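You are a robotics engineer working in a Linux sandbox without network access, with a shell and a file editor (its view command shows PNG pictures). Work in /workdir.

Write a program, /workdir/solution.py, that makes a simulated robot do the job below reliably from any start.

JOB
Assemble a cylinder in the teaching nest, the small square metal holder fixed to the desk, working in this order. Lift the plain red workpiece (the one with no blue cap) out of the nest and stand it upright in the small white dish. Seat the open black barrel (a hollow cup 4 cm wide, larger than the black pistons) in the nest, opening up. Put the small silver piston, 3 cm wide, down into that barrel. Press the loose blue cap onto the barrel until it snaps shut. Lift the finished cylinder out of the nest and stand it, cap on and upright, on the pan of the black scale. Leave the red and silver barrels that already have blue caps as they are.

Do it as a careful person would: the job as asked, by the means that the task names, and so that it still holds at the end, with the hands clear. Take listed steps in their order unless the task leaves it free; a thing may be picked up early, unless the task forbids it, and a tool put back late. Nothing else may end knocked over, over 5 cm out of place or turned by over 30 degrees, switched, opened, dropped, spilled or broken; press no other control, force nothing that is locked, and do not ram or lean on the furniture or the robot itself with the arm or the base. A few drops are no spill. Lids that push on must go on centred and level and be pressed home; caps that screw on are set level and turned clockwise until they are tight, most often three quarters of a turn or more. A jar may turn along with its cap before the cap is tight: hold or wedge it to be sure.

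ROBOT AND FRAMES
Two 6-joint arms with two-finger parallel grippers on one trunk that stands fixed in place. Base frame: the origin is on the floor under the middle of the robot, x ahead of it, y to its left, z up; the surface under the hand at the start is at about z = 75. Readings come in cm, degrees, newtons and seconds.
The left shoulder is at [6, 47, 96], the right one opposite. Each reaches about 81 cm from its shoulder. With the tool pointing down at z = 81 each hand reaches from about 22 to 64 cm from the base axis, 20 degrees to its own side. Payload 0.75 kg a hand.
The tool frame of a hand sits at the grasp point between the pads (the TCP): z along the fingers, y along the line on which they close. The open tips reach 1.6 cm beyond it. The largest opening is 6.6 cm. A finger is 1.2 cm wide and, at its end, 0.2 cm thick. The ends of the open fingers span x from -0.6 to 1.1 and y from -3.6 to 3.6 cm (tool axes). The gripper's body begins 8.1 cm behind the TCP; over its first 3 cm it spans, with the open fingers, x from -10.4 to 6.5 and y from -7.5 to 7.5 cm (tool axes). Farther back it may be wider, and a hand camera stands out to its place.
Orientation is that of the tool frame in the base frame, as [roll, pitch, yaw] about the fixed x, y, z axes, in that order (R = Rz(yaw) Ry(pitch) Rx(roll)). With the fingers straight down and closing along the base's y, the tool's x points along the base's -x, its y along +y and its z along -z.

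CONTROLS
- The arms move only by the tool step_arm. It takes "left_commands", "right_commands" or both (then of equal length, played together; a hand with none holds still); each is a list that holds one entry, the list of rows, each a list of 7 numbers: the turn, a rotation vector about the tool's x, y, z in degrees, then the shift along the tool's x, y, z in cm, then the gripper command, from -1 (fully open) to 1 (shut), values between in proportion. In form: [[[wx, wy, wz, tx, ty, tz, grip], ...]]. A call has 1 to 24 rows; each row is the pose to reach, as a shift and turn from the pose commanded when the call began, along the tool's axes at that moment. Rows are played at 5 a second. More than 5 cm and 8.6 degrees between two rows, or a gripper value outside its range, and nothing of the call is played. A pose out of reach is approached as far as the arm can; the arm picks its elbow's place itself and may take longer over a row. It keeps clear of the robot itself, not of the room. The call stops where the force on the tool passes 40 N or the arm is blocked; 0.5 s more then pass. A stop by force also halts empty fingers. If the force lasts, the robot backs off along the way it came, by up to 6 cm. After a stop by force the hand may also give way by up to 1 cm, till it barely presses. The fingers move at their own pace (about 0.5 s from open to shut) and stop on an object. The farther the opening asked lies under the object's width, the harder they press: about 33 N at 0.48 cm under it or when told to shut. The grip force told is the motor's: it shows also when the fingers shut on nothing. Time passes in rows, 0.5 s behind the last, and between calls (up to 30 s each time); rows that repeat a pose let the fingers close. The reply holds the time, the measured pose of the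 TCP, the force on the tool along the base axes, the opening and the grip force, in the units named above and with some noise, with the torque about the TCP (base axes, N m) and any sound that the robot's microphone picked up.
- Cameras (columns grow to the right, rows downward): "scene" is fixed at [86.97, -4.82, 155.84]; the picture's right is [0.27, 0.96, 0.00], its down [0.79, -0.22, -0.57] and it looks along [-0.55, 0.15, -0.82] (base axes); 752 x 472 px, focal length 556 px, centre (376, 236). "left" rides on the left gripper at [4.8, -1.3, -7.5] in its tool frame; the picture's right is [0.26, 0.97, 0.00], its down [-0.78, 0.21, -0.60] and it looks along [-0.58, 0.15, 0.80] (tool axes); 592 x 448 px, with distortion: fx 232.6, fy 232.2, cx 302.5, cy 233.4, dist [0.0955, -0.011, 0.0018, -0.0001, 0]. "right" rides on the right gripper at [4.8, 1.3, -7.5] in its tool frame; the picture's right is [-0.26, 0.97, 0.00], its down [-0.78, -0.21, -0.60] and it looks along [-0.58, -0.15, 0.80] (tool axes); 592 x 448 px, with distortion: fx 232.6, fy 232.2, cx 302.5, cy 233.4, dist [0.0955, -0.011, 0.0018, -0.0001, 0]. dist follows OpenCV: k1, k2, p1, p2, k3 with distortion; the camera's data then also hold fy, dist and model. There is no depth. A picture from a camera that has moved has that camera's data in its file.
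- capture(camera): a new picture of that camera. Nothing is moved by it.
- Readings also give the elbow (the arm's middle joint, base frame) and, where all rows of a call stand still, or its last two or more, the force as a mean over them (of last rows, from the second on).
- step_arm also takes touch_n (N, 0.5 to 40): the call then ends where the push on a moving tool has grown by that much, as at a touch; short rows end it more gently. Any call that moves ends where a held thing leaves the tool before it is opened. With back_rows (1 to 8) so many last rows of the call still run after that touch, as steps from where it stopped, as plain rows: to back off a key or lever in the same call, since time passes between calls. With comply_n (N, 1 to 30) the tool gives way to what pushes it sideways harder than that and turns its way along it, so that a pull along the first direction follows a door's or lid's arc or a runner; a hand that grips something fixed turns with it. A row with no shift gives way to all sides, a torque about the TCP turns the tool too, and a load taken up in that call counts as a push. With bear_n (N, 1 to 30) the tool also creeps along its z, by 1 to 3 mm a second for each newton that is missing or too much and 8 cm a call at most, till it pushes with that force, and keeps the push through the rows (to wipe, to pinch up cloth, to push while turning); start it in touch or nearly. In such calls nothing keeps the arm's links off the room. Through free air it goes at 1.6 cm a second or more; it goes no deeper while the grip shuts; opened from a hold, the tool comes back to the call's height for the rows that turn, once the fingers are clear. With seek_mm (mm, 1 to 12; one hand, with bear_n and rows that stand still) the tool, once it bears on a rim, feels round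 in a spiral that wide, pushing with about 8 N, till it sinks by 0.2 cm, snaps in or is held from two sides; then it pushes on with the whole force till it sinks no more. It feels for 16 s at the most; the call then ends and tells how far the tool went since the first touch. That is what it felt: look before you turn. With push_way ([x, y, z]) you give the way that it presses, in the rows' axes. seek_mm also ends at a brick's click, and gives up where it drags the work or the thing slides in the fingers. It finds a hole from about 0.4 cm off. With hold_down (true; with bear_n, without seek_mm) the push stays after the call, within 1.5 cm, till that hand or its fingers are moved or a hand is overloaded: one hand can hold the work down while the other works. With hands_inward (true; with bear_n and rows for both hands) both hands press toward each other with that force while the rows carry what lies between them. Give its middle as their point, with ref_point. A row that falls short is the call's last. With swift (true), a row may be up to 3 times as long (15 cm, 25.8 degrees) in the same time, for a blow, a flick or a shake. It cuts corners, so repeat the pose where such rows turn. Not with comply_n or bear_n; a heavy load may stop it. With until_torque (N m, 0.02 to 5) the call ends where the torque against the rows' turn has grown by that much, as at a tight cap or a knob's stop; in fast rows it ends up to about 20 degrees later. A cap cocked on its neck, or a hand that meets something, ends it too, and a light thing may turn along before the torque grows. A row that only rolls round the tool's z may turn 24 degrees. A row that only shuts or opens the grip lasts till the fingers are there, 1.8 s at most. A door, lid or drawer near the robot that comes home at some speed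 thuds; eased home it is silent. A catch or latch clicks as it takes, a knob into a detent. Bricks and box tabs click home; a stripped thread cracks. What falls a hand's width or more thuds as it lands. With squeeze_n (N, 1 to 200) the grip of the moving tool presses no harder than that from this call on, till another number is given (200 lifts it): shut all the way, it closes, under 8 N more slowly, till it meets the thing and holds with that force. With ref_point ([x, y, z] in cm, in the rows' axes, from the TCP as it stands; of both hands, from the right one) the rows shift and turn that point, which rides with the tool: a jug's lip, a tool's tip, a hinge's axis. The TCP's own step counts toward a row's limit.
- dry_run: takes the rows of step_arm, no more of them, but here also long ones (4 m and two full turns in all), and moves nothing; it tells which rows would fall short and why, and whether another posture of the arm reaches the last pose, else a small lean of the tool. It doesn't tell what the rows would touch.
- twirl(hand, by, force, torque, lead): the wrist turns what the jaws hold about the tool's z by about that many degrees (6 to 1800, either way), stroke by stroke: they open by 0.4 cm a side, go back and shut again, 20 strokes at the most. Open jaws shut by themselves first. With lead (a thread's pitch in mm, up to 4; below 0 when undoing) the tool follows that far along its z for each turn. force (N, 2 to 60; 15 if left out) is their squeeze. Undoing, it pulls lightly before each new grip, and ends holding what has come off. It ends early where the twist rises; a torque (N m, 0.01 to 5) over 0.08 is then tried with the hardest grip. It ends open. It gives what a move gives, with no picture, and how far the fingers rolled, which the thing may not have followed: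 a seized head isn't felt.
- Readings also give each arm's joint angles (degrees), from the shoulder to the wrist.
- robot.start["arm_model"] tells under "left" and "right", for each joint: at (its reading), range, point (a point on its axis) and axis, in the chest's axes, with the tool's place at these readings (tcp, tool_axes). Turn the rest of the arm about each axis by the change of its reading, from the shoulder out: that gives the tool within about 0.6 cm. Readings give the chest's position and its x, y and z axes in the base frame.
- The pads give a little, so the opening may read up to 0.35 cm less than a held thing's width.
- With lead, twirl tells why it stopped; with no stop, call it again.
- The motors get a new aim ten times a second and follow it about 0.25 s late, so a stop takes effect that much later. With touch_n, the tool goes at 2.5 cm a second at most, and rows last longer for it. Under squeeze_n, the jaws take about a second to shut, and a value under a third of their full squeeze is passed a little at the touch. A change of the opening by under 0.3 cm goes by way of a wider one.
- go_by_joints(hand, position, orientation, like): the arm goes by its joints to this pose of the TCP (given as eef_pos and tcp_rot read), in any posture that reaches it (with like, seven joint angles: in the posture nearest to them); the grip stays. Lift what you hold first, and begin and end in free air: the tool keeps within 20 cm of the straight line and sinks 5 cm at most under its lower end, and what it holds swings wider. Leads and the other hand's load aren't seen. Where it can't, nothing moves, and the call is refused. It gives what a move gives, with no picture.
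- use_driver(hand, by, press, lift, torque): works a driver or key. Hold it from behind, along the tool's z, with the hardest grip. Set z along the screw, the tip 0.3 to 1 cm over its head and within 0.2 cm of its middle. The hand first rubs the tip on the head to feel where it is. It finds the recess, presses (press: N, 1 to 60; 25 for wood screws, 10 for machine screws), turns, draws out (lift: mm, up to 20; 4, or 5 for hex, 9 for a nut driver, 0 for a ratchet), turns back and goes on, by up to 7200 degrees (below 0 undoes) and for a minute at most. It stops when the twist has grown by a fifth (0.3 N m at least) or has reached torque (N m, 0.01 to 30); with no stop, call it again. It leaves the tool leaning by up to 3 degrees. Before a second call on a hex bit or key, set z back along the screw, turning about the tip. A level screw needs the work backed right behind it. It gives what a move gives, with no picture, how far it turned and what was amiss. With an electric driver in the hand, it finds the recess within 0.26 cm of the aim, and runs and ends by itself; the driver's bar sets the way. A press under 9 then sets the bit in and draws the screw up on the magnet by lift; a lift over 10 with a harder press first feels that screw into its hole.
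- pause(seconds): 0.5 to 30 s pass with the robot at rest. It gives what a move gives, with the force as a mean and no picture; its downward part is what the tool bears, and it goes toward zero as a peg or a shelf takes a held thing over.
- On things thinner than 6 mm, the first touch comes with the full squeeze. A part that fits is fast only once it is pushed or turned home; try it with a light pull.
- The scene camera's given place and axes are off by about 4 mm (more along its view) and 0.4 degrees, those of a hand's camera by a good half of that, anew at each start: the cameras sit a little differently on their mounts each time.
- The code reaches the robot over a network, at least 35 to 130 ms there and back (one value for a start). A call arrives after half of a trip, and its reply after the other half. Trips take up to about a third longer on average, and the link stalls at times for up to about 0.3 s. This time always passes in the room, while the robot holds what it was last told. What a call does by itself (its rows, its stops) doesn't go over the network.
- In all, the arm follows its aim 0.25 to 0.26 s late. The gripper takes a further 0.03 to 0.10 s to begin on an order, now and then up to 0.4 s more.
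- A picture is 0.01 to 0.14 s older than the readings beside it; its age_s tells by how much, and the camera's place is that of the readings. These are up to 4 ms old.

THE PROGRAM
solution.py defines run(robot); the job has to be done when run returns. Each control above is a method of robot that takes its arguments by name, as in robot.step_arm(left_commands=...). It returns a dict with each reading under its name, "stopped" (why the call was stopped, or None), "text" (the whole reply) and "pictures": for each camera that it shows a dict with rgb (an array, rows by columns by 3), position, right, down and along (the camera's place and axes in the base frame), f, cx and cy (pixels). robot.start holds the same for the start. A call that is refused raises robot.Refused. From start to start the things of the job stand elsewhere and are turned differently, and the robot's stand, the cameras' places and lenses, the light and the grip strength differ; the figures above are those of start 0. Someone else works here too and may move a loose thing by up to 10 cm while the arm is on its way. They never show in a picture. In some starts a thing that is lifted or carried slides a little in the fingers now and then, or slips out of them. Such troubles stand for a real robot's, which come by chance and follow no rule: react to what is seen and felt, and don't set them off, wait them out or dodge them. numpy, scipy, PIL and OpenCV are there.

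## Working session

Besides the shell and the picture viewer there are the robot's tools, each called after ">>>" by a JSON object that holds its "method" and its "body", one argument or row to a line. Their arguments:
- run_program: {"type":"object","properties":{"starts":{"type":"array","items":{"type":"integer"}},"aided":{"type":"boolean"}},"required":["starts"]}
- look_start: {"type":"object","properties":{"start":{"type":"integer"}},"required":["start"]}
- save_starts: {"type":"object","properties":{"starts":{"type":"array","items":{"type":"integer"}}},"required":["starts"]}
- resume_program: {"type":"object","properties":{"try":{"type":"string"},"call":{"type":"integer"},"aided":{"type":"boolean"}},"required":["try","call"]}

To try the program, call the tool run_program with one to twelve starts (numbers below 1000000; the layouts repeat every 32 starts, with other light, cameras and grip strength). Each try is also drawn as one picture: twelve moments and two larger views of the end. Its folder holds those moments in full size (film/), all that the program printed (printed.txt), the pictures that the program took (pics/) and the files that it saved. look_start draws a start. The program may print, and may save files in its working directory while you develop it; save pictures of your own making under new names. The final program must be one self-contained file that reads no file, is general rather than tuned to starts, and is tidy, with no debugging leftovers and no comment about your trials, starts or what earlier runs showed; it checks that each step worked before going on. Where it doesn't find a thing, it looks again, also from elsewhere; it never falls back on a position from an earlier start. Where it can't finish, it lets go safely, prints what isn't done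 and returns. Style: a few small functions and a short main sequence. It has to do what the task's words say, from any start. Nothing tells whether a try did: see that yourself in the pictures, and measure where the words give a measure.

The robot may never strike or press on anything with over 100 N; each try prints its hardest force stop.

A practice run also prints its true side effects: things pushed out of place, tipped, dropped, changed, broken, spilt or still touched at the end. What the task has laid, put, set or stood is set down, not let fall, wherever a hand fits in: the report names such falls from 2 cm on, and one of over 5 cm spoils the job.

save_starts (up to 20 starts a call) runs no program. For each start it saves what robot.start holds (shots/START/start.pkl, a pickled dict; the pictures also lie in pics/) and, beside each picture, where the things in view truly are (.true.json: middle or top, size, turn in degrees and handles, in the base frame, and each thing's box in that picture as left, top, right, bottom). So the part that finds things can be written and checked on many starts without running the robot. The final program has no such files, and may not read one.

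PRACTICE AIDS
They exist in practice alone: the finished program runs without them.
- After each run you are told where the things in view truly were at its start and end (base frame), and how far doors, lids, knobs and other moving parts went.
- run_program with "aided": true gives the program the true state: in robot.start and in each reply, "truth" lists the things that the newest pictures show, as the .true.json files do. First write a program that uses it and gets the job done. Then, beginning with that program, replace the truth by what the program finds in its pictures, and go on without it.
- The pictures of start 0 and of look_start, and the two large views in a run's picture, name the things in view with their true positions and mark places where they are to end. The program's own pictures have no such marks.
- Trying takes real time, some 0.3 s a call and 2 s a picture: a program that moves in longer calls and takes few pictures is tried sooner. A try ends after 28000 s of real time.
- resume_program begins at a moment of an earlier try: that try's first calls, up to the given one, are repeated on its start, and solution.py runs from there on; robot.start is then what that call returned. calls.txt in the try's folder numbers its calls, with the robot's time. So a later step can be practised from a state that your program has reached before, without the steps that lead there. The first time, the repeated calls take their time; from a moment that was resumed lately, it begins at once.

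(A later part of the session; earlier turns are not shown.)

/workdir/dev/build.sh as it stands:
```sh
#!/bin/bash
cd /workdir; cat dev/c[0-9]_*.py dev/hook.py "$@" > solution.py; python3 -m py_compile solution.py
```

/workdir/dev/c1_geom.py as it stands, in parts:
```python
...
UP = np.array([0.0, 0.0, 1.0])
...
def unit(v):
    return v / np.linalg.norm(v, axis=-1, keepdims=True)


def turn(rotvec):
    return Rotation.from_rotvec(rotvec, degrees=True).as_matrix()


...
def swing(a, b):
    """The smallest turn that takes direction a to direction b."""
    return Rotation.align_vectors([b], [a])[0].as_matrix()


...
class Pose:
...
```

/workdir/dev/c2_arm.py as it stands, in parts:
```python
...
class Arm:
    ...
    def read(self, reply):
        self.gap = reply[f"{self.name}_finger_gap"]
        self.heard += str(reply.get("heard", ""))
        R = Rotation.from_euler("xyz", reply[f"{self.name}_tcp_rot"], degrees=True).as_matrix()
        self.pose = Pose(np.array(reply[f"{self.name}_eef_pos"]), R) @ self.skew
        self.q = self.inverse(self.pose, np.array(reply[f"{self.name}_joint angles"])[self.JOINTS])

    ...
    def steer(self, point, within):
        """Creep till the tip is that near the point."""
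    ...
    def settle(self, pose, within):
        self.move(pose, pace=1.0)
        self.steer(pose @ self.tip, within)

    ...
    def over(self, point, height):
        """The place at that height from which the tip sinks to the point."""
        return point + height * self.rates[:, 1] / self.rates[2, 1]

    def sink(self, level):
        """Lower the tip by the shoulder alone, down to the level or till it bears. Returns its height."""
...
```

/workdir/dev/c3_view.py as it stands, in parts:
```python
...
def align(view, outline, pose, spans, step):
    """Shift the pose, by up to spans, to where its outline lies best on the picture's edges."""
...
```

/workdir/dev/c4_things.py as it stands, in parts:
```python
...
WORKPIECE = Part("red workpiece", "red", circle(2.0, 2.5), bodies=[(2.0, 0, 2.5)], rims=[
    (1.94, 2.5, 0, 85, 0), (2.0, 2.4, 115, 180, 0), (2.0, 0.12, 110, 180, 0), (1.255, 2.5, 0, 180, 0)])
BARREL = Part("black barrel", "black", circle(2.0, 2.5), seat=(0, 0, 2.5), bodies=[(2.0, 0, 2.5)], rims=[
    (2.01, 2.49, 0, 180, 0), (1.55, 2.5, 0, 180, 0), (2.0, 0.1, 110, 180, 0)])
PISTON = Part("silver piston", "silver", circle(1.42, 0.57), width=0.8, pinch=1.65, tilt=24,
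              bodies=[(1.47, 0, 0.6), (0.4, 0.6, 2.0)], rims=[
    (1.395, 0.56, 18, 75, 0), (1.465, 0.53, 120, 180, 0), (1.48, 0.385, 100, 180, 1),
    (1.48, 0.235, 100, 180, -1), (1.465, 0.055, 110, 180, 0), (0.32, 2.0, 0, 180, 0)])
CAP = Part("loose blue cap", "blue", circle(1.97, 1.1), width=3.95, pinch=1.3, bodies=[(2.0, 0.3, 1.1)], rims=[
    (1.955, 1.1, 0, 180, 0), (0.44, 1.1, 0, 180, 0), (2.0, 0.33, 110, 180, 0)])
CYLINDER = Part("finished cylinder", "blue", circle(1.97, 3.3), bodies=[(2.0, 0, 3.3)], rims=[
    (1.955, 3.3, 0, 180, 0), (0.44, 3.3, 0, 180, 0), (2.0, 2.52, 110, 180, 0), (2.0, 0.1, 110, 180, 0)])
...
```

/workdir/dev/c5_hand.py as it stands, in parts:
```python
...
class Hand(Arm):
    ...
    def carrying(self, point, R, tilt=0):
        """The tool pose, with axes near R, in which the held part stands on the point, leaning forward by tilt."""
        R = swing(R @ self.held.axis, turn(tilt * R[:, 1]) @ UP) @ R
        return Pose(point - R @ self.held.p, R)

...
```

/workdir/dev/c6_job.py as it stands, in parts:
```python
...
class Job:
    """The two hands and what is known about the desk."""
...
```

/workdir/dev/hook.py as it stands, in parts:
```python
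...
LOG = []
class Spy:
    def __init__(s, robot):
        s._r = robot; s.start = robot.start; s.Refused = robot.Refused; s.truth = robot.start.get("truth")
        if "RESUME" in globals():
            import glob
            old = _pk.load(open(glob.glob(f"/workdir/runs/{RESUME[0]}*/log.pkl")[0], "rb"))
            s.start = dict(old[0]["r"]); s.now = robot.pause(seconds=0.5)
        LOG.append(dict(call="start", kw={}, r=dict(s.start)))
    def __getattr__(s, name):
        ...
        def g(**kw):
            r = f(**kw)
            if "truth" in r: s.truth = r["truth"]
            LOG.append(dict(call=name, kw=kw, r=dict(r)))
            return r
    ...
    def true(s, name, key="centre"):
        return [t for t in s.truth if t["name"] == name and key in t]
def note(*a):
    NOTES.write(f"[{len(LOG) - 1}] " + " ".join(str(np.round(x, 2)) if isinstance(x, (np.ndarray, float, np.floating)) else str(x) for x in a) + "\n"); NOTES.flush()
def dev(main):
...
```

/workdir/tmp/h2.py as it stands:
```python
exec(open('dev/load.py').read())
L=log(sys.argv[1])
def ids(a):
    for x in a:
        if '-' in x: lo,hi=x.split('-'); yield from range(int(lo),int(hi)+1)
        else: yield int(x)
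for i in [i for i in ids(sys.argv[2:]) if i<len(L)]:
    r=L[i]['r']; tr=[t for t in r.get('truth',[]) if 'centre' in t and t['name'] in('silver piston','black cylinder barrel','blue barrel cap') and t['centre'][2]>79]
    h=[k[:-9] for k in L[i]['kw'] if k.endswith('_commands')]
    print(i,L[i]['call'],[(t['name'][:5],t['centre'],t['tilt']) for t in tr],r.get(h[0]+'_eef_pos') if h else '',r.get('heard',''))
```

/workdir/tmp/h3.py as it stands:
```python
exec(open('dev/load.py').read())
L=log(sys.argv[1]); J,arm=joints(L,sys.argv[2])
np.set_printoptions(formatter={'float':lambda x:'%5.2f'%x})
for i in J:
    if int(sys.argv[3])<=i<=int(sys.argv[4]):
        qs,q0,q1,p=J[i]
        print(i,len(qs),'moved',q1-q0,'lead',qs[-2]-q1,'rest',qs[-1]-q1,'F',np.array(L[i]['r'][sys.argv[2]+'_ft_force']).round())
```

```bash
cd /workdir && python3 tmp/h2.py 008 29-38 68-77 82-93 98-111 | cut -c1-200; python3 tmp/h3.py 008 right 69 75 | cut -c1-200;  python3 tmp/h3.py 008 right 98 108 | cut -c1-200; head -12 runs/008_start5/calls.txt | cut -c1-150; tail -3 runs/008_start5/calls.txt | cut -c1-150
```

```text
29 capture [('black', [48.3, -1.4, 80.0], 0), ('silve', [48.7, -1.0, 84.2], 25)]  
30 step_arm [('black', [48.3, -1.4, 80.0], 0), ('silve', [48.3, -1.2, 82.9], 25)] [48.34, -1.1, 84.53] 
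31 step_arm [('black', [48.3, -1.4, 80.0], 0), ('silve', [48.4, -1.3, 82.4], 25)] [48.42, -1.1, 84.11] 
32 step_arm [('black', [48.6, -1.1, 80.0], 0), ('silve', [48.9, -0.8, 82.3], 24)] [48.88, -0.7, 84.01] 
33 step_arm [('black', [48.6, -1.1, 80.0], 0), ('silve', [48.8, -0.9, 81.6], 24)] [48.79, -0.79, 83.23] 
34 step_arm [('black', [48.6, -1.2, 80.0], 0), ('silve', [48.7, -1.0, 81.0], 25)] [48.72, -0.84, 82.66] 
35 step_arm [('black', [48.5, -1.2, 80.0], 0), ('silve', [48.7, -1.0, 81.0], 25)] [48.71, -0.8, 82.65] 
36 step_arm [('black', [48.6, -1.0, 80.0], 0), ('silve', [48.6, -1.0, 80.2], 0)] [48.77, -0.82, 82.72] 
37 step_arm [('black', [48.6, -1.0, 80.0], 0), ('silve', [48.6, -1.0, 80.2], 0)] [48.73, -0.8, 85.56] 
38 step_arm [('black', [48.6, -1.0, 80.0], 0), ('silve', [48.6, -1.0, 80.2], 0)] [46.97, -2.83, 86.2] 
68 capture [('black', [48.6, -1.0, 80.0], 0), ('silve', [48.6, -1.0, 80.2], 0), ('blue ', [48.7, -0.8, 84.2], 0)]  
69 step_arm [('black', [48.6, -1.0, 80.0], 0), ('silve', [48.6, -1.0, 80.2], 0), ('blue ', [48.8, -0.8, 82.7], 1)] [48.37, -0.88, 84.68] 
70 step_arm [('black', [48.6, -1.0, 80.0], 0), ('silve', [48.6, -1.0, 80.2], 0), ('blue ', [48.8, -0.6, 82.3], 1)] [48.39, -0.72, 84.28] 
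71 step_arm [('black', [48.6, -1.0, 80.0], 0), ('silve', [48.6, -1.0, 80.2], 0), ('blue ', [48.6, -0.7, 82.2], 1)] [48.27, -0.76, 84.18] 
72 step_arm [('black', [48.6, -1.0, 80.0], 0), ('silve', [48.6, -1.0, 80.2], 0), ('blue ', [48.7, -1.0, 82.2], 2)] [48.32, -1.01, 84.17] 
73 step_arm [('black', [48.6, -1.0, 80.0], 0), ('silve', [48.6, -1.0, 80.2], 0), ('blue ', [48.7, -0.8, 82.3], 1)] [48.34, -0.85, 84.24] 
74 step_arm [('black', [48.6, -1.0, 80.2], 4), ('silve', [48.7, -1.0, 80.3], 4), ('blue ', [48.7, -0.8, 81.9], 1)] [48.34, -0.88, 83.88] 
75 step_arm [('black', [48.7, -1.0, 80.2], 4), ('silve', [48.7, -1.0, 80.3], 4), ('blue ', [48.8, -0.8, 81.9], 1)] [48.36, -0.85, 83.87] 
76 step_arm [('black', [48.6, -1.0, 80.1], 2), ('silve', [48.6, -1.0, 80.2], 2), ('blue ', [48.7, -0.8, 81.8], 1)] [48.34, -0.9, 83.78] 
77 step_arm [('black', [48.6, -1.0, 80.0], 1), ('silve', [48.6, -1.0, 80.1], 0), ('blue ', [48.6, -0.9, 81.7], 3)] [48.31, -1.06, 83.63] 
82 step_arm [('black', [48.6, -1.0, 80.0], 0), ('silve', [48.6, -1.0, 80.2], 0), ('blue ', [48.8, -0.7, 82.5], 1)] [48.56, -0.71, 84.44] 
83 step_arm [('black', [48.6, -1.0, 80.0], 0), ('silve', [48.6, -1.0, 80.2], 0), ('blue ', [48.9, -0.9, 82.2], 2)] [48.65, -0.84, 84.2] 
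84 step_arm [('black', [48.6, -1.0, 80.0], 0), ('silve', [48.6, -1.0, 80.2], 0), ('blue ', [48.6, -0.8, 82.0], 2)] [48.42, -0.85, 83.95] 
85 step_arm [('black', [48.6, -1.0, 80.0], 0), ('silve', [48.6, -1.0, 80.2], 0), ('blue ', [48.7, -0.8, 82.1], 2)] [48.52, -0.79, 84.04] 
86 step_arm [('black', [48.6, -1.0, 80.0], 0), ('silve', [48.6, -1.0, 80.2], 0), ('blue ', [48.7, -0.8, 82.1], 2)] [48.49, -0.83, 84.09] 
87 step_arm [('black', [48.6, -1.0, 80.0], 0), ('silve', [48.6, -1.0, 80.2], 0), ('blue ', [48.8, -0.9, 82.2], 2)] [48.57, -0.88, 84.18] 
88 step_arm [('black', [48.6, -1.0, 80.0], 0), ('silve', [48.6, -1.0, 80.2], 0), ('blue ', [48.8, -0.7, 82.2], 2)] [48.58, -0.69, 84.2] 
89 step_arm [('black', [48.6, -1.0, 80.0], 0), ('silve', [48.6, -1.0, 80.2], 0), ('blue ', [48.8, -0.9, 82.0], 2)] [48.55, -0.87, 83.97] 
90 step_arm [('black', [48.6, -1.0, 80.1], 0), ('silve', [48.6, -1.0, 80.2], 0), ('blue ', [48.8, -0.8, 81.9], 2)] [48.51, -0.81, 83.87] 
91 step_arm [('black', [48.7, -1.0, 80.1], 1), ('silve', [48.6, -1.0, 80.2], 1), ('blue ', [48.8, -0.7, 81.9], 2)] [48.6, -0.73, 83.84] 
92 step_arm [('black', [48.6, -1.0, 80.0], 1), ('silve', [48.6, -1.0, 80.2], 1), ('blue ', [48.7, -0.8, 81.8], 1)] [48.53, -0.77, 83.78] 
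93 step_arm [('black', [48.5, -1.0, 80.0], 1), ('silve', [48.4, -1.0, 80.2], 1), ('blue ', [48.6, -0.8, 81.8], 1)] [48.4, -0.8, 83.71] 
98 step_arm [('black', [48.4, -1.0, 80.0], 0), ('silve', [48.4, -1.0, 80.2], 0), ('blue ', [48.6, -0.8, 82.5], 1)] [48.4, -0.74, 84.5] 
99 step_arm [('black', [48.4, -1.0, 80.0], 0), ('silve', [48.4, -1.0, 80.2], 0), ('blue ', [48.4, -1.0, 81.8], 2)] [48.29, -0.91, 83.81] 
100 step_arm [('black', [48.4, -1.0, 80.1], 0), ('silve', [48.4, -1.0, 80.2], 0), ('blue ', [48.4, -1.0, 81.9], 2)] [48.29, -0.89, 83.82] 
101 step_arm [('black', [48.4, -1.0, 80.0], 0), ('silve', [48.4, -1.0, 80.2], 0), ('blue ', [48.4, -1.0, 82.0], 2)] [48.26, -0.92, 83.96] 
102 step_arm [('black', [48.4, -1.0, 80.0], 0), ('silve', [48.4, -1.0, 80.2], 0), ('blue ', [48.5, -0.9, 82.3], 2)] [48.39, -0.85, 84.28] 
103 step_arm [('black', [48.4, -1.0, 80.0], 0), ('silve', [48.4, -1.0, 80.2], 0), ('blue ', [48.4, -0.8, 82.2], 2)] [48.29, -0.79, 84.12] 
104 step_arm [('black', [48.4, -1.0, 80.0], 0), ('silve', [48.4, -1.0, 80.2], 0), ('blue ', [48.5, -0.9, 82.3], 2)] [48.34, -0.86, 84.25] 
105 step_arm [('black', [48.4, -1.0, 80.0], 0), ('silve', [48.4, -1.0, 80.2], 0), ('blue ', [48.5, -0.8, 82.3], 2)] [48.38, -0.77, 84.22] 
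106 step_arm [('black', [48.4, -1.0, 80.1], 1), ('silve', [48.4, -1.0, 80.2], 1), ('blue ', [48.5, -0.9, 81.7], 2)] [48.34, -0.85, 83.65] 
107 step_arm [('black', [48.5, -1.0, 80.1], 2), ('silve', [48.5, -1.0, 80.3], 2), ('blue ', [48.5, -0.9, 81.6], 2)] [48.42, -0.88, 83.58] snap
108 step_arm [('black', [48.5, -1.0, 80.1], 2), ('silve', [48.5, -0.9, 80.3], 2), ('blue ', [48.6, -0.9, 81.6], 3)] [48.47, -0.88, 83.59] 
109 step_arm [('black', [48.6, -1.0, 80.1], 2), ('silve', [48.6, -0.9, 80.3], 2), ('blue ', [48.6, -0.9, 81.6], 3)] [48.48, -0.87, 83.6] 
110 step_arm [('black', [48.6, -1.0, 80.0], 0), ('silve', [48.6, -1.0, 80.2], 0), ('blue ', [48.6, -1.0, 81.6], 0)] [48.46, -0.87, 83.6] 
111 step_arm [('black', [48.6, -1.0, 80.0], 0), ('silve', [48.6, -1.0, 80.2], 0), ('blue ', [48.6, -1.0, 81.6], 0)] [48.38, -0.72, 86.49] 
69 6 moved [ 0.01  1.82 -0.85 -0.19  0.16  0.26] lead [ 0.13 -0.25 -0.78 -0.12 -0.15 -0.11] rest [ 0.13 -0.25 -0.78 -0.12 -0.15 -0.11] F [-7.00 -8.00  4.00]
70 6 moved [-0.01  0.47  0.01  0.13 -0.81  0.22] lead [ 0.01 -0.26 -0.41  0.21  0.14 -0.22] rest [ 0.01 -0.26 -0.41  0.21  0.14 -0.22] F [ 1.00  1.00  5.00]
71 5 moved [-0.02 -0.00  0.06  0.56  0.21 -0.37] lead [ 0.02 -1.61 -0.46 -0.54  0.46  0.37] rest [ 0.02 -1.61 -0.46 -0.54  0.46  0.37] F [ 9.00 12.00 -1.00]
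72 5 moved [ 0.03 -0.07  0.06 -0.93  0.56  0.35] lead [-0.03 -2.66 -0.46 -0.03  0.12 -0.35] rest [-0.03 -2.66 -0.46 -0.03  0.12 -0.35] F [10.00 14.00 -6.00]
73 5 moved [-0.02  0.04 -0.15  0.44 -0.28  0.12] lead [ 0.02 -1.62 -0.25  0.05 -0.53 -0.12] rest [ 0.02 -1.62 -0.25  0.05 -0.53 -0.12] F [-5.00 -6.00 -1.00]
74 6 moved [ 0.00  0.34  0.06 -0.22 -0.25  0.25] lead [-0.00 -0.29 -0.46  0.22  0.10 -0.25] rest [-0.00 -0.29 -0.46  0.22  0.10 -0.25] F [-4.00 -6.00  6.00]
75 6 moved [ 0.01  0.04 -0.02 -0.11 -0.10  0.10] lead [-0.01  0.22 -0.38  0.11 -0.05 -0.10] rest [-0.01  0.22 -0.38  0.11 -0.05 -0.10] F [-4.00 -5.00  8.00]
98 6 moved [-0.00  0.89  0.85 -0.03 -1.77  0.11] lead [-0.13 -0.31 -0.23 -0.11  0.06  0.23] rest [-0.13 -0.31 -0.23 -0.11  0.06  0.23] F [ 3.00  4.00  6.00]
99 6 moved [ 0.01  0.63 -0.06 -0.12  0.31  0.07] lead [-0.01 -0.62 -0.34 -0.16  0.05 -0.07] rest [-0.01 -0.62 -0.34 -0.16  0.05 -0.07] F [-16.00 -18.00  1.00]
100 5 moved [ 0.01  0.03 -0.07 -0.00  0.05  0.01] lead [-0.01 -2.99 -0.32  0.00 -0.18 -0.01] rest [-0.01 -2.99 -0.32  0.00 -0.18 -0.01] F [ 1.00  1.00 -7.00]
101 5 moved [ 0.02 -0.06 -0.22  0.00  0.50 -0.01] lead [-0.02 -3.20 -0.17 -0.24 -0.35  0.01] rest [-0.02 -3.20 -0.17 -0.24 -0.35  0.01] F [ 4.00  3.00 -8.00]
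102 5 moved [-0.05 -0.19 -0.17 -0.01 -0.06 -0.08] lead [ 0.05 -3.13 -0.23 -0.30 -0.54  0.08] rest [ 0.05 -3.13 -0.23 -0.30 -0.54  0.08] F [12.00 13.00 -5.00]
103 5 moved [ 0.01  0.20 -0.15  0.40  0.14 -0.05] lead [-0.01 -0.55 -0.25 -0.06  0.01  0.05] rest [-0.01 -0.55 -0.25 -0.06  0.01  0.05] F [-8.00 -10.00  3.00]
104 5 moved [-0.02 -0.03 -0.24 -0.18  0.44 -0.12] lead [ 0.02 -1.56 -0.16 -0.30 -0.26  0.12] rest [ 0.02 -1.56 -0.16 -0.30 -0.26  0.12] F [-0.00 -0.00 -1.00]
105 5 moved [ 0.01  0.02  0.11  0.03 -0.46  0.09] lead [-0.01 -0.37 -0.51 -0.03 -0.04 -0.09] rest [-0.01 -0.37 -0.51 -0.03 -0.04 -0.09] F [-6.00 -6.00  4.00]
106 6 moved [ 0.02  0.61 -0.17 -0.13  0.13  0.06] lead [-0.02 -0.44 -0.23  0.13 -0.28 -0.06] rest [-0.02 -0.44 -0.23  0.13 -0.28 -0.06] F [-11.00 -14.00  2.00]
107 6 moved [-0.03  0.17 -0.18 -0.18  0.07 -0.01] lead [ 0.03 -0.06 -0.21  0.18 -0.22  0.01] rest [ 0.03 -0.06 -0.21  0.18 -0.22  0.01] F [-10.00 -12.00  5.00]
108 6 moved [-0.02  0.16 -0.36 -0.04  0.32 -0.01] lead [ 0.02  0.33 -0.04  0.04 -0.48  0.01] rest [ 0.02  0.33 -0.04  0.04 -0.48  0.01] F [-8.00 -10.00  9.00]
1 0.1 s capture
2 0.9 s go_by_joints
3 6.2 s step_arm
4 6.3 s capture
5 6.6 s capture
6 8.8 s step_arm
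7 8.9 s capture
8 11.1 s step_arm
9 11.1 s capture
10 13.2 s step_arm
11 14.9 s step_arm
12 16.7 s step_arm
172 251.9 s step_arm
173 253.0 s step_arm
174 253.1 s capture
```

```bash
cd /workdir
python3 - <<'E'
s=open('/workdir/dev/hook.py').read()
s=s.replace('''            s.start = dict(old[0]["r"]); s.now''','''            s.old = old; s.start = dict(old[0]["r"]); s.now''')
s=s.replace('''            r = f(**kw)
''','''            if JOBS: LOG[-1]["state"] = snapshot(JOBS[-1])
            r = f(**kw)
''')
s=s.replace('''def note(*a):''','''JOBS = []
_init = Job.__init__
def _job(self, robot): _init(self, robot); JOBS.append(self)
Job.__init__ = _job
_PARTS = dict(WORKPIECE=WORKPIECE, BARREL=BARREL, PISTON=PISTON, CAP=CAP, CYLINDER=CYLINDER)
def snapshot(job):
    pk = lambda p: p and (p.p, p.R)
    return dict(nest=job.nest, snapped=job.snapped, hands=[dict(eye=pk(h.eye), skew=pk(h.skew), held=pk(h.held), source=h.source, opening=h.opening, calibrated=h.calibrated,
                part=next((k for k, v in _PARTS.items() if v is h.part), None)) for h in job.hands])
def restored(robot, index):
    job = Job(robot); st = robot.old[index]["state"]; job.nest, job.snapped = st["nest"], st["snapped"]
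    for h, d in zip(job.hands, st["hands"]):
        h.eye, h.skew, h.held = [d[k] and Pose(*d[k]) for k in ("eye", "skew", "held")]
        h.source, h.opening, h.calibrated, h.part = d["source"], d["opening"], d["calibrated"], _PARTS.get(d["part"])
        h.read(robot.now)
    return job
def note(*a):''')
open('/workdir/dev/hook.py','w').write(s)
E
cat > dev/e7_base.py <<'E'
RESUME=("008",68)
def setup(robot):
    job = Job(robot); h = job.hands[1]; job.nest = np.array([48.5,-1.45,78.8])
    h.eye = h.mount + [-.1,-.04,-.21]; h.skew = Pose(np.zeros(3), turn([.08,-.65,-.42])); h.calibrated = 1
    h.part, h.held, h.opening = CAP, Pose(np.array([1,-.01,2.3]), swing(UP, unit(np.array([-.55,.01,-.83])))), 0
    for x in job.hands: x.read(robot.now)
    return job, h, np.array([48.59,-.76,81.29]), h.pose.R
def tr(robot, tag):
    c = [t for t in robot.true("blue barrel cap") if t["centre"][2] > 79]; b = robot.true("black cylinder barrel")
    if c and b: note("T", tag, "cap-barrel", np.subtract(c[0]["centre"], b[0]["centre"]), "tilts", c[0]["tilt"], b[0]["tilt"], "barrel", b[0]["centre"], JOBS[-1].hands[1].heard)
E
cat > dev/e7.py <<'E'
def main(robot):
    job, h, rim, R = setup(robot); f = np.cross(R[:,1], UP)
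    aim = rim + 0.15 * f + 0.15 * R[:,1]
    h.settle(h.carrying(h.over(aim, .9), R), .2); h.steer(h.over(aim, .45), .12); h.sink(aim[2] - 1); tr(robot, "on rim")
    r = robot.step_arm(right_commands=[[[0,0,0,0,0,0,1]]*3], bear_n=12, seek_mm=5, push_way=(-UP @ h.pose.R).tolist())
    note(r["text"][:900], r["stopped"]); h.read(r); tr(robot, "seek")
run = dev(main)
E
dev/build.sh dev/e7_base.py dev/e7.py; sed -n '126,128p' runs/008_start5/calls.txt
```

```text
126 181.9 s step_arm
127 181.9 s capture
128 183.8 s step_arm
```

>>> {"method": "resume_program", "body": {
  "try": "008_start5",
  "call": 127,
  "aided": true
}}

```text
start 5: the program ran to its end; ended at 207 s after 7 calls; force stops 0; side effects: black barrel/cap is still touched; picture: runs/009_start5/film.png
truly, at the start (base frame, cm): red workpiece middle [48.5, -1.5, 80.0], turned -90.0 degrees; white weighing dish top [32.9, 2.2, 75.2], turned -94.0 degrees; black cylinder barrel middle [56.8, -17.6, 76.2], turned -97.0 degrees; teaching nest on the desk top [48.5, -1.5, 78.8], turned -90.0 degrees; silver piston middle [59.7, -3.5, 76.4], turned -90.0 degrees; black cylinder barrel top [56.8, -17.6, 75.3], turned -97.0 degrees; parts scale pan top [58.8, 18.0, 76.8], turned -90.0 degrees; blue barrel cap middle [50.0, -19.0, 77.8], turned -90.0 degrees; red cylinder barrel middle [50.0, -19.0, 76.2], turned -90.0 degrees; blue barrel cap middle [50.0, -11.0, 77.8], turned -90.0 degrees; white weighing dish middle [32.9, 2.2, 75.6], turned -94.0 degrees; parts scale tare button middle [48.4, 12.5, 76.9], slid to -0.0 (shut 0.0, open 0.2); grey workpiece pallet middle [54.5, -35.0, 75.6], turned -90.0 degrees; silver cylinder barrel middle [50.0, -11.0, 76.2], turned -90.0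 degrees; marker pen middle [54.0, 5.0, 75.9], turned -2.0 degrees; parts scale middle [57.0, 18.0, 75.9], turned -90.0 degrees
truly, at the end (base frame, cm): red workpiece middle [33.0, 2.3, 76.6], turned -75.0 degrees; white weighing dish top [33.0, 2.4, 75.2], turned -94.0 degrees; black cylinder barrel middle [48.6, -1.6, 80.1], turned -74.0 degrees; teaching nest on the desk top [48.5, -1.5, 78.8], turned -90.0 degrees; silver piston middle [48.7, -1.6, 80.2], turned -92.0 degrees; black cylinder barrel top [48.6, -1.6, 79.1], turned -74.0 degrees; parts scale pan top [58.8, 18.0, 76.8], turned -90.0 degrees; blue barrel cap middle [49.3, -0.7, 81.8], turned -83.0 degrees; marker pen middle [54.0, 5.0, 75.9], turned -2.0 degrees; blue barrel cap middle [50.0, -11.0, 77.8], turned -90.0 degrees; silver cylinder barrel middle [50.0, -11.0, 76.2], turned -90.0 degrees; parts scale tare button middle [48.4, 12.5, 76.9], slid to -0.0 (shut 0.0, open 0.2); yellow piston tray middle [62.0, -6.0, 75.8], turned -90.0 degrees; black piston middle [64.3, -3.5, 76.4], turned -90.0 degrees; white weighing dish middle [33.0, 2.4, 75.6], turned -94.0 degrees; black piston middle [64.3, -8.5, 76.4], turned -90.0 degrees
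truly, parts that move: parts scale tare button slides from 0 (shut) to 2 (open) mm: -0 at the start, -0 to -0 on the way, -0 at the end
```

```bash
cd /workdir; grep -v "^\[[0-9]*\]   " runs/009*/notes.txt | cut -c1-1000
```

```text
[5] T on rim cap-barrel [0.1 0.4 1.7] tilts 1 1 barrel [48.6, -1.0, 80.1] 
[6] clock: 207.4
left_eef_pos: [35.27, 33.96, 97.99]
left_tcp_rot: [-179.9, 0.6, 155.8]
left_ft_force: [-0.1, -0.3, 0.6]
left_mean force: [0.12, -0.06, -0.04]
left_wrist_torque: [-0.04, 0.02, 0.0]
left_finger_gap: 6.6
left_gripper_force: 0.0
left_joint angles: [24.0, -5.5, 0.0, 111.8, 0.1, 73.1, -0.3]
left_elbow: [8.82, 45.8, 126.41]
right_eef_pos: [48.85, -0.77, 83.77]
right_tcp_rot: [178.3, 34.1, -148.0]
right_ft_force: [-0.9, 4.5, 11.1]
right_mean force: [0.43, 0.96, 12.07]
right_wrist_torque: [0.01, 0.05, -0.05]
right_finger_gap: 3.8
right_gripper_force: 33.4
right_joint angles: [49.8, 44.1, 0.0, 71.8, -15.7, 31.9, 28.2]
right_elbow: [22.2, -27.8, 113.41]
right joints allow a turn about the tool's z of: [140.0, -200.0]
the right tool went since the first touch: [0.51, -0.12, -0.04]
chest position: [0.0, -0.0, 96.0]
chest axes: [[1.0, 0.0, 0.0003], [0.0, 1.0, 0.0], [-0.0003, 0.0, 1.0]] None
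[6] T seek cap-barrel [0.7 0.9 1.7] tilts 1 1 barrel [48.6, -1.6, 80.1] 
```

```bash
cd /workdir && ls dev && wc -l dev/c*.py && cat dev/c1_*.py dev/c2_*.py
```

```text
base.py
build.sh
c1_geom.py
c2_arm.py
c3_view.py
c4_things.py
c5_hand.py
c6_job.py
e1.py
e2.py
e3.py
e4.py
e5.py
e6.py
e7.py
e7_base.py
hook.py
kin.py
load.py
old
vis.py
x_common.py
z_end.py
   91 dev/c1_geom.py
  171 dev/c2_arm.py
  148 dev/c3_view.py
  151 dev/c4_things.py
  208 dev/c5_hand.py
  184 dev/c6_job.py
  953 total
"""Assemble a cylinder in the teaching nest and stand it on the scale.

Things are found in the scene picture and then measured from close by with the camera of the
hand that works on them, so that the errors of the arm's readings cancel. Units: cm, degrees.
"""
from dataclasses import dataclass, field
from functools import cached_property

import cv2
import numpy as np
from scipy.spatial import cKDTree
from scipy.spatial.transform import Rotation

UP = np.array([0.0, 0.0, 1.0])
DESK = 75.0
CRUISE = 87.5                            # least height of a travelling hand
OPEN = 6.6                               # widest gap of the fingers
PINCH = np.array([0.3, 0.0, 1.1])        # middle of the fingertips' pads, tool frame


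class Trouble(Exception):
    """A step did not work."""


class Missing(Trouble):
    """A thing is not where it seemed to be."""

    def __init__(self, thing, pose):
        super().__init__(f"the {thing.name} is not at {pose.p.round(1)}")
        self.thing, self.pose = thing, pose


# ---------------------------------------------------------------- geometry

def unit(v):
    return v / np.linalg.norm(v, axis=-1, keepdims=True)


def turn(rotvec):
    return Rotation.from_rotvec(rotvec, degrees=True).as_matrix()


def rotvec(R):
    return Rotation.from_matrix(R).as_rotvec(degrees=True)


def swing(a, b):
    """The smallest turn that takes direction a to direction b."""
    return Rotation.align_vectors([b], [a])[0].as_matrix()


def angle(a, b):
    return np.degrees(np.arccos(np.clip(unit(a) @ unit(b), -1, 1)))


def grid(*axes):
    return np.stack(np.meshgrid(*axes, indexing="ij"), -1)


@dataclass
class Pose:
    p: np.ndarray
    R: np.ndarray = field(default_factory=lambda: np.eye(3))

    def __matmul__(self, other):
        if isinstance(other, Pose):
            return Pose(self @ other.p, self.R @ other.R)
        return np.asarray(other) @ self.R.T + self.p

    def __add__(self, shift):
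        return Pose(self.p + shift, self.R)

    @property
    def inv(self):
        return Pose(-self.p @ self.R, self.R.T)

    @property
    def axis(self):
        return self.R[:, 2]


def leaning(heading, lean):
    """Tool axes with the fingers closing level and leaning from straight down toward heading."""
    return turn([0, 0, heading]) @ turn([0, 180 - lean, 0])


def in_fingers(points, gap, margin):
    """Which points (tool frame) lie in the two wedge-shaped fingers."""
    x, y, back = points[..., 0], np.abs(points[..., 1]) - gap / 2, 1.6 - points[..., 2]
    return ((back > -margin) & (back < 6.5) & (y > -margin) & (y < 0.28 + 0.45 * back + margin)
            & (x > -0.16 - 0.33 * back - margin) & (x < 0.8 + 0.25 * back + margin))


# ---------------------------------------------------------------- arms

class Arm:
    """One arm, moved by its joints so that the friction of each can be made up for."""

    JOINTS = [0, 1, 3, 4, 5, 6]
    NIMBLE = np.array([0.05, 1, 0, 1, 1, 0])                    # the joints' shares in small corrections
    STIFFNESS = np.array([0.75, 4.6, 4.0, 0.18, 1.3, 0.18])     # N m for each degree that a joint gives
    tip = PINCH                                                 # the point of the tool that is steered

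    def __init__(self, robot, name):
        self.robot, self.name = robot, name
        start, model = robot.start, robot.start["arm_model"][name]
        chest = Pose(np.array(start["chest position"]), np.array(start["chest axes"]).T)
        self.zero = np.array(model["at"])[self.JOINTS]
        self.limits = np.array(model["range"])[self.JOINTS].T
        self.points = chest @ np.array(model["point"])[self.JOINTS]
        self.axes = unit(np.array(model["axis"])[self.JOINTS] @ chest.R.T)
        self.home = Pose(chest @ model["tcp"], turn(rotvec(chest.R @ np.array(model["tool_axes"]).T)))
        self.shoulder = self.points[1]
        self.skew = Pose(np.zeros(3))       # the tool as it truly stands, in the axes of its reading
        self.opening, self.command, self.aim, self.heard = OPEN, None, None, ""
        self.read(start)

    def forward(self, q, point=np.zeros(3)):
        """The tool's pose at joint angles q, and the Jacobian of a point of the tool."""
        link, points, axes = Pose(np.zeros(3)), [], []
        for origin, axis, R in zip(self.points, self.axes, turn(self.axes * (q - self.zero)[:, None])):
            points.append(link @ origin)
            axes.append(link.R @ axis)
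            link = link @ Pose(origin - R @ origin, R)
        tool = link @ self.home @ self.skew
        return tool, np.c_[np.radians(np.cross(axes, tool @ point - points)), axes].T

    def inverse(self, pose, q):
        """Joint angles near q that reach the pose."""
        q = np.array(q, float)
        for _ in range(60):
            at, jacobian = self.forward(q)
            miss = np.r_[pose.p - at.p, rotvec(pose.R @ at.R.T)]
            if np.abs(miss).max() < 1e-3:
                return q
            step = np.linalg.solve(jacobian.T @ jacobian + 1e-5 * np.eye(6), jacobian.T @ miss)
            q += step * min(1, 20 / np.abs(step).max())
        raise Trouble(f"the {self.name} arm does not reach {pose.p.round(1)}")

    def posture(self, pose):
        """The joint angles for a pose, with the wrist bent the way it is at the start."""
        q = self.inverse(pose, self.zero)
        if q[4] < 0:
            q = q * [1, 1, 1, 1, -1, 1] + [0, 0, 0, 180, 0, 180]
        return self.inverse(pose, (q + 180) % 360 - 180)

    @property
    def rates(self):
        """How far the tip moves for one degree of each joint."""
        return self.forward(self.q, self.tip)[1][:3]

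    def lead(self, q, way=0):
        """Degrees by which the commands must lead the joints to turn them forward (1) or back (-1)."""
        load = 0.023 * np.linalg.norm((self.forward(q)[0].p - self.shoulder)[:2])
        return np.array([0, -0.15 - load, -0.4, 0, -0.15, 0]) + way * np.array([0.17, load - 0.15, 0.35, 0.24, 0.3, 0.24])

    def read(self, reply):
        self.gap = reply[f"{self.name}_finger_gap"]
        self.heard += str(reply.get("heard", ""))
        R = Rotation.from_euler("xyz", reply[f"{self.name}_tcp_rot"], degrees=True).as_matrix()
        self.pose = Pose(np.array(reply[f"{self.name}_eef_pos"]), R) @ self.skew
        self.q = self.inverse(self.pose, np.array(reply[f"{self.name}_joint angles"])[self.JOINTS])

    def anchor(self):
        """Command the arm to stay where it is, so that the commanded pose is known."""
        pose = self.forward(self.q + self.lead(self.q))[0] @ self.skew.inv
        self.read(self.robot.go_by_joints(
            hand=self.name, position=pose.p.tolist(), like=np.insert(self.q, 2, 0).tolist(),
            orientation=Rotation.from_matrix(pose.R).as_euler("xyz", degrees=True).tolist()))
        self.command = pose

    def play(self, path):
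        """Command the joint angles of path, one a row."""
        if self.command is None:
            self.anchor()
        poses = [self.command]
        for q in path:
            poses += between(poses[-1], self.forward(q)[0] @ self.skew.inv, 4.5, 8.0)
        for first in range(1, len(poses), 24):
            steps = [poses[first - 1].inv @ pose for pose in poses[first:first + 24]]
            rows = [[*rotvec(s.R).tolist(), *s.p.tolist(), 1 - 2 * self.opening / OPEN] for s in steps]
            self.command = None
            reply = self.robot.step_arm(**{f"{self.name}_commands": [rows]})
            self.read(reply)
            if reply["stopped"]:
                raise Trouble(f"the {self.name} arm was stopped: {reply['stopped']}")
        self.command, self.aim = poses[-1], path[-1]

    def move(self, *poses, pace=2.0):
        """Go through the poses on straight lines, at pace cm a row, and ease to a stop."""
        path, last = [self.q], self.pose
        for pose in poses:
            for step in between(last, pose, pace, 6.0):
                q = self.inverse(step, path[-1])
                strides = np.abs(q - path[-1]) / np.repeat([2 * pace, 8], 3)
                path += list(np.linspace(path[-1], q, 2 + int(strides.max()))[1:])
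            last = pose
        ways = np.tanh(np.diff(path, axis=0) / 0.03)
        rows = [q + self.lead(q, way) for q, way in zip(path, [ways[0], *ways])]
        self.play([*rows[:-1], *(rows[-1] - share * (path[-1] - path[-2]) for share in (0.45, 0.13, 0, 0))])

    def creep(self, step):
        """Turn the joints a little. Each first takes up its slack, and keeps what push it has that way."""
        way = np.sign(step) * (np.abs(step) > 0.03)
        rest = self.q + self.lead(self.q)
        slack = self.q + self.lead(self.q, 1) - rest
        taut = rest + way * np.clip(way * (self.aim - rest), 0.85 * slack, slack + 0.7)
        shares = np.linspace(0, np.pi, 4 + int(np.linalg.norm(self.rates @ step) / 0.4))
        self.play([*(taut + step * (1 - np.cos(share)) / 2 for share in shares), taut + step])

    def steer(self, point, within):
        """Creep till the tip is that near the point."""
        for _ in range(7):
            miss = point - self.pose @ self.tip
            note("  steer", miss, "lead", self.aim - self.q)
            if np.linalg.norm(miss) < within:
                return
            self.creep(self.NIMBLE * (np.linalg.pinv(self.rates * self.NIMBLE) @ miss))

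    def settle(self, pose, within):
        self.move(pose, pace=1.0)
        self.steer(pose @ self.tip, within)

    def travel(self, pose):
        """Rise above the things on the desk, swing over by the joints, and come down to the pose."""
        def high(p):
            return p + UP * max(0, CRUISE - p.p[2])

        first, last = self.inverse(high(self.pose), self.q), self.posture(high(pose))
        path = np.linspace(first, last, 2 + int(np.abs(last - first).max() / 5))
        self.move(*[high(self.forward(q)[0]) for q in path], pose, pace=2.5)

    def grip(self, opening):
        """Let the arm rest, then move the fingers."""
        for self.opening, rows in ((self.opening, 1), (opening, 3)):
            self.play([self.q + self.lead(self.q)] * rows)

    def over(self, point, height):
        """The place at that height from which the tip sinks to the point."""
        return point + height * self.rates[:, 1] / self.rates[2, 1]

    def sink(self, level):
        """Lower the tip by the shoulder alone, down to the level or till it bears. Returns its height."""
        for _ in range(12):
            drop = (self.pose @ self.tip)[2] - level
            note("  sink", drop, "lead", self.aim - self.q)
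            if drop < 0.1 or self.aim[1] - self.q[1] > 0.2:
                break
            self.creep(np.eye(6)[1] * min(drop, 0.6) / -self.rates[2, 1])
        return (self.pose @ self.tip)[2]

    def press(self, force):
        """Push down with about that force at the tip, which rests on something firm."""
        give = force / 100 * np.degrees(-self.rates[2]) / self.STIFFNESS
        self.play([self.q + self.lead(self.q, np.eye(6)[1]) + share * give for share in (0.4, 0.8, 1, 1, 1)])


def between(a, b, length, degrees):
    """Poses on the way from a to b, at most that far apart; the last is b."""
    spin = rotvec(b.R @ a.R.T)
    count = int(max(np.linalg.norm(b.p - a.p) / length, np.linalg.norm(spin) / degrees)) + 1
    return [Pose(a.p + (b.p - a.p) * k / count, turn(spin * k / count) @ a.R) for k in range(1, count + 1)]
```

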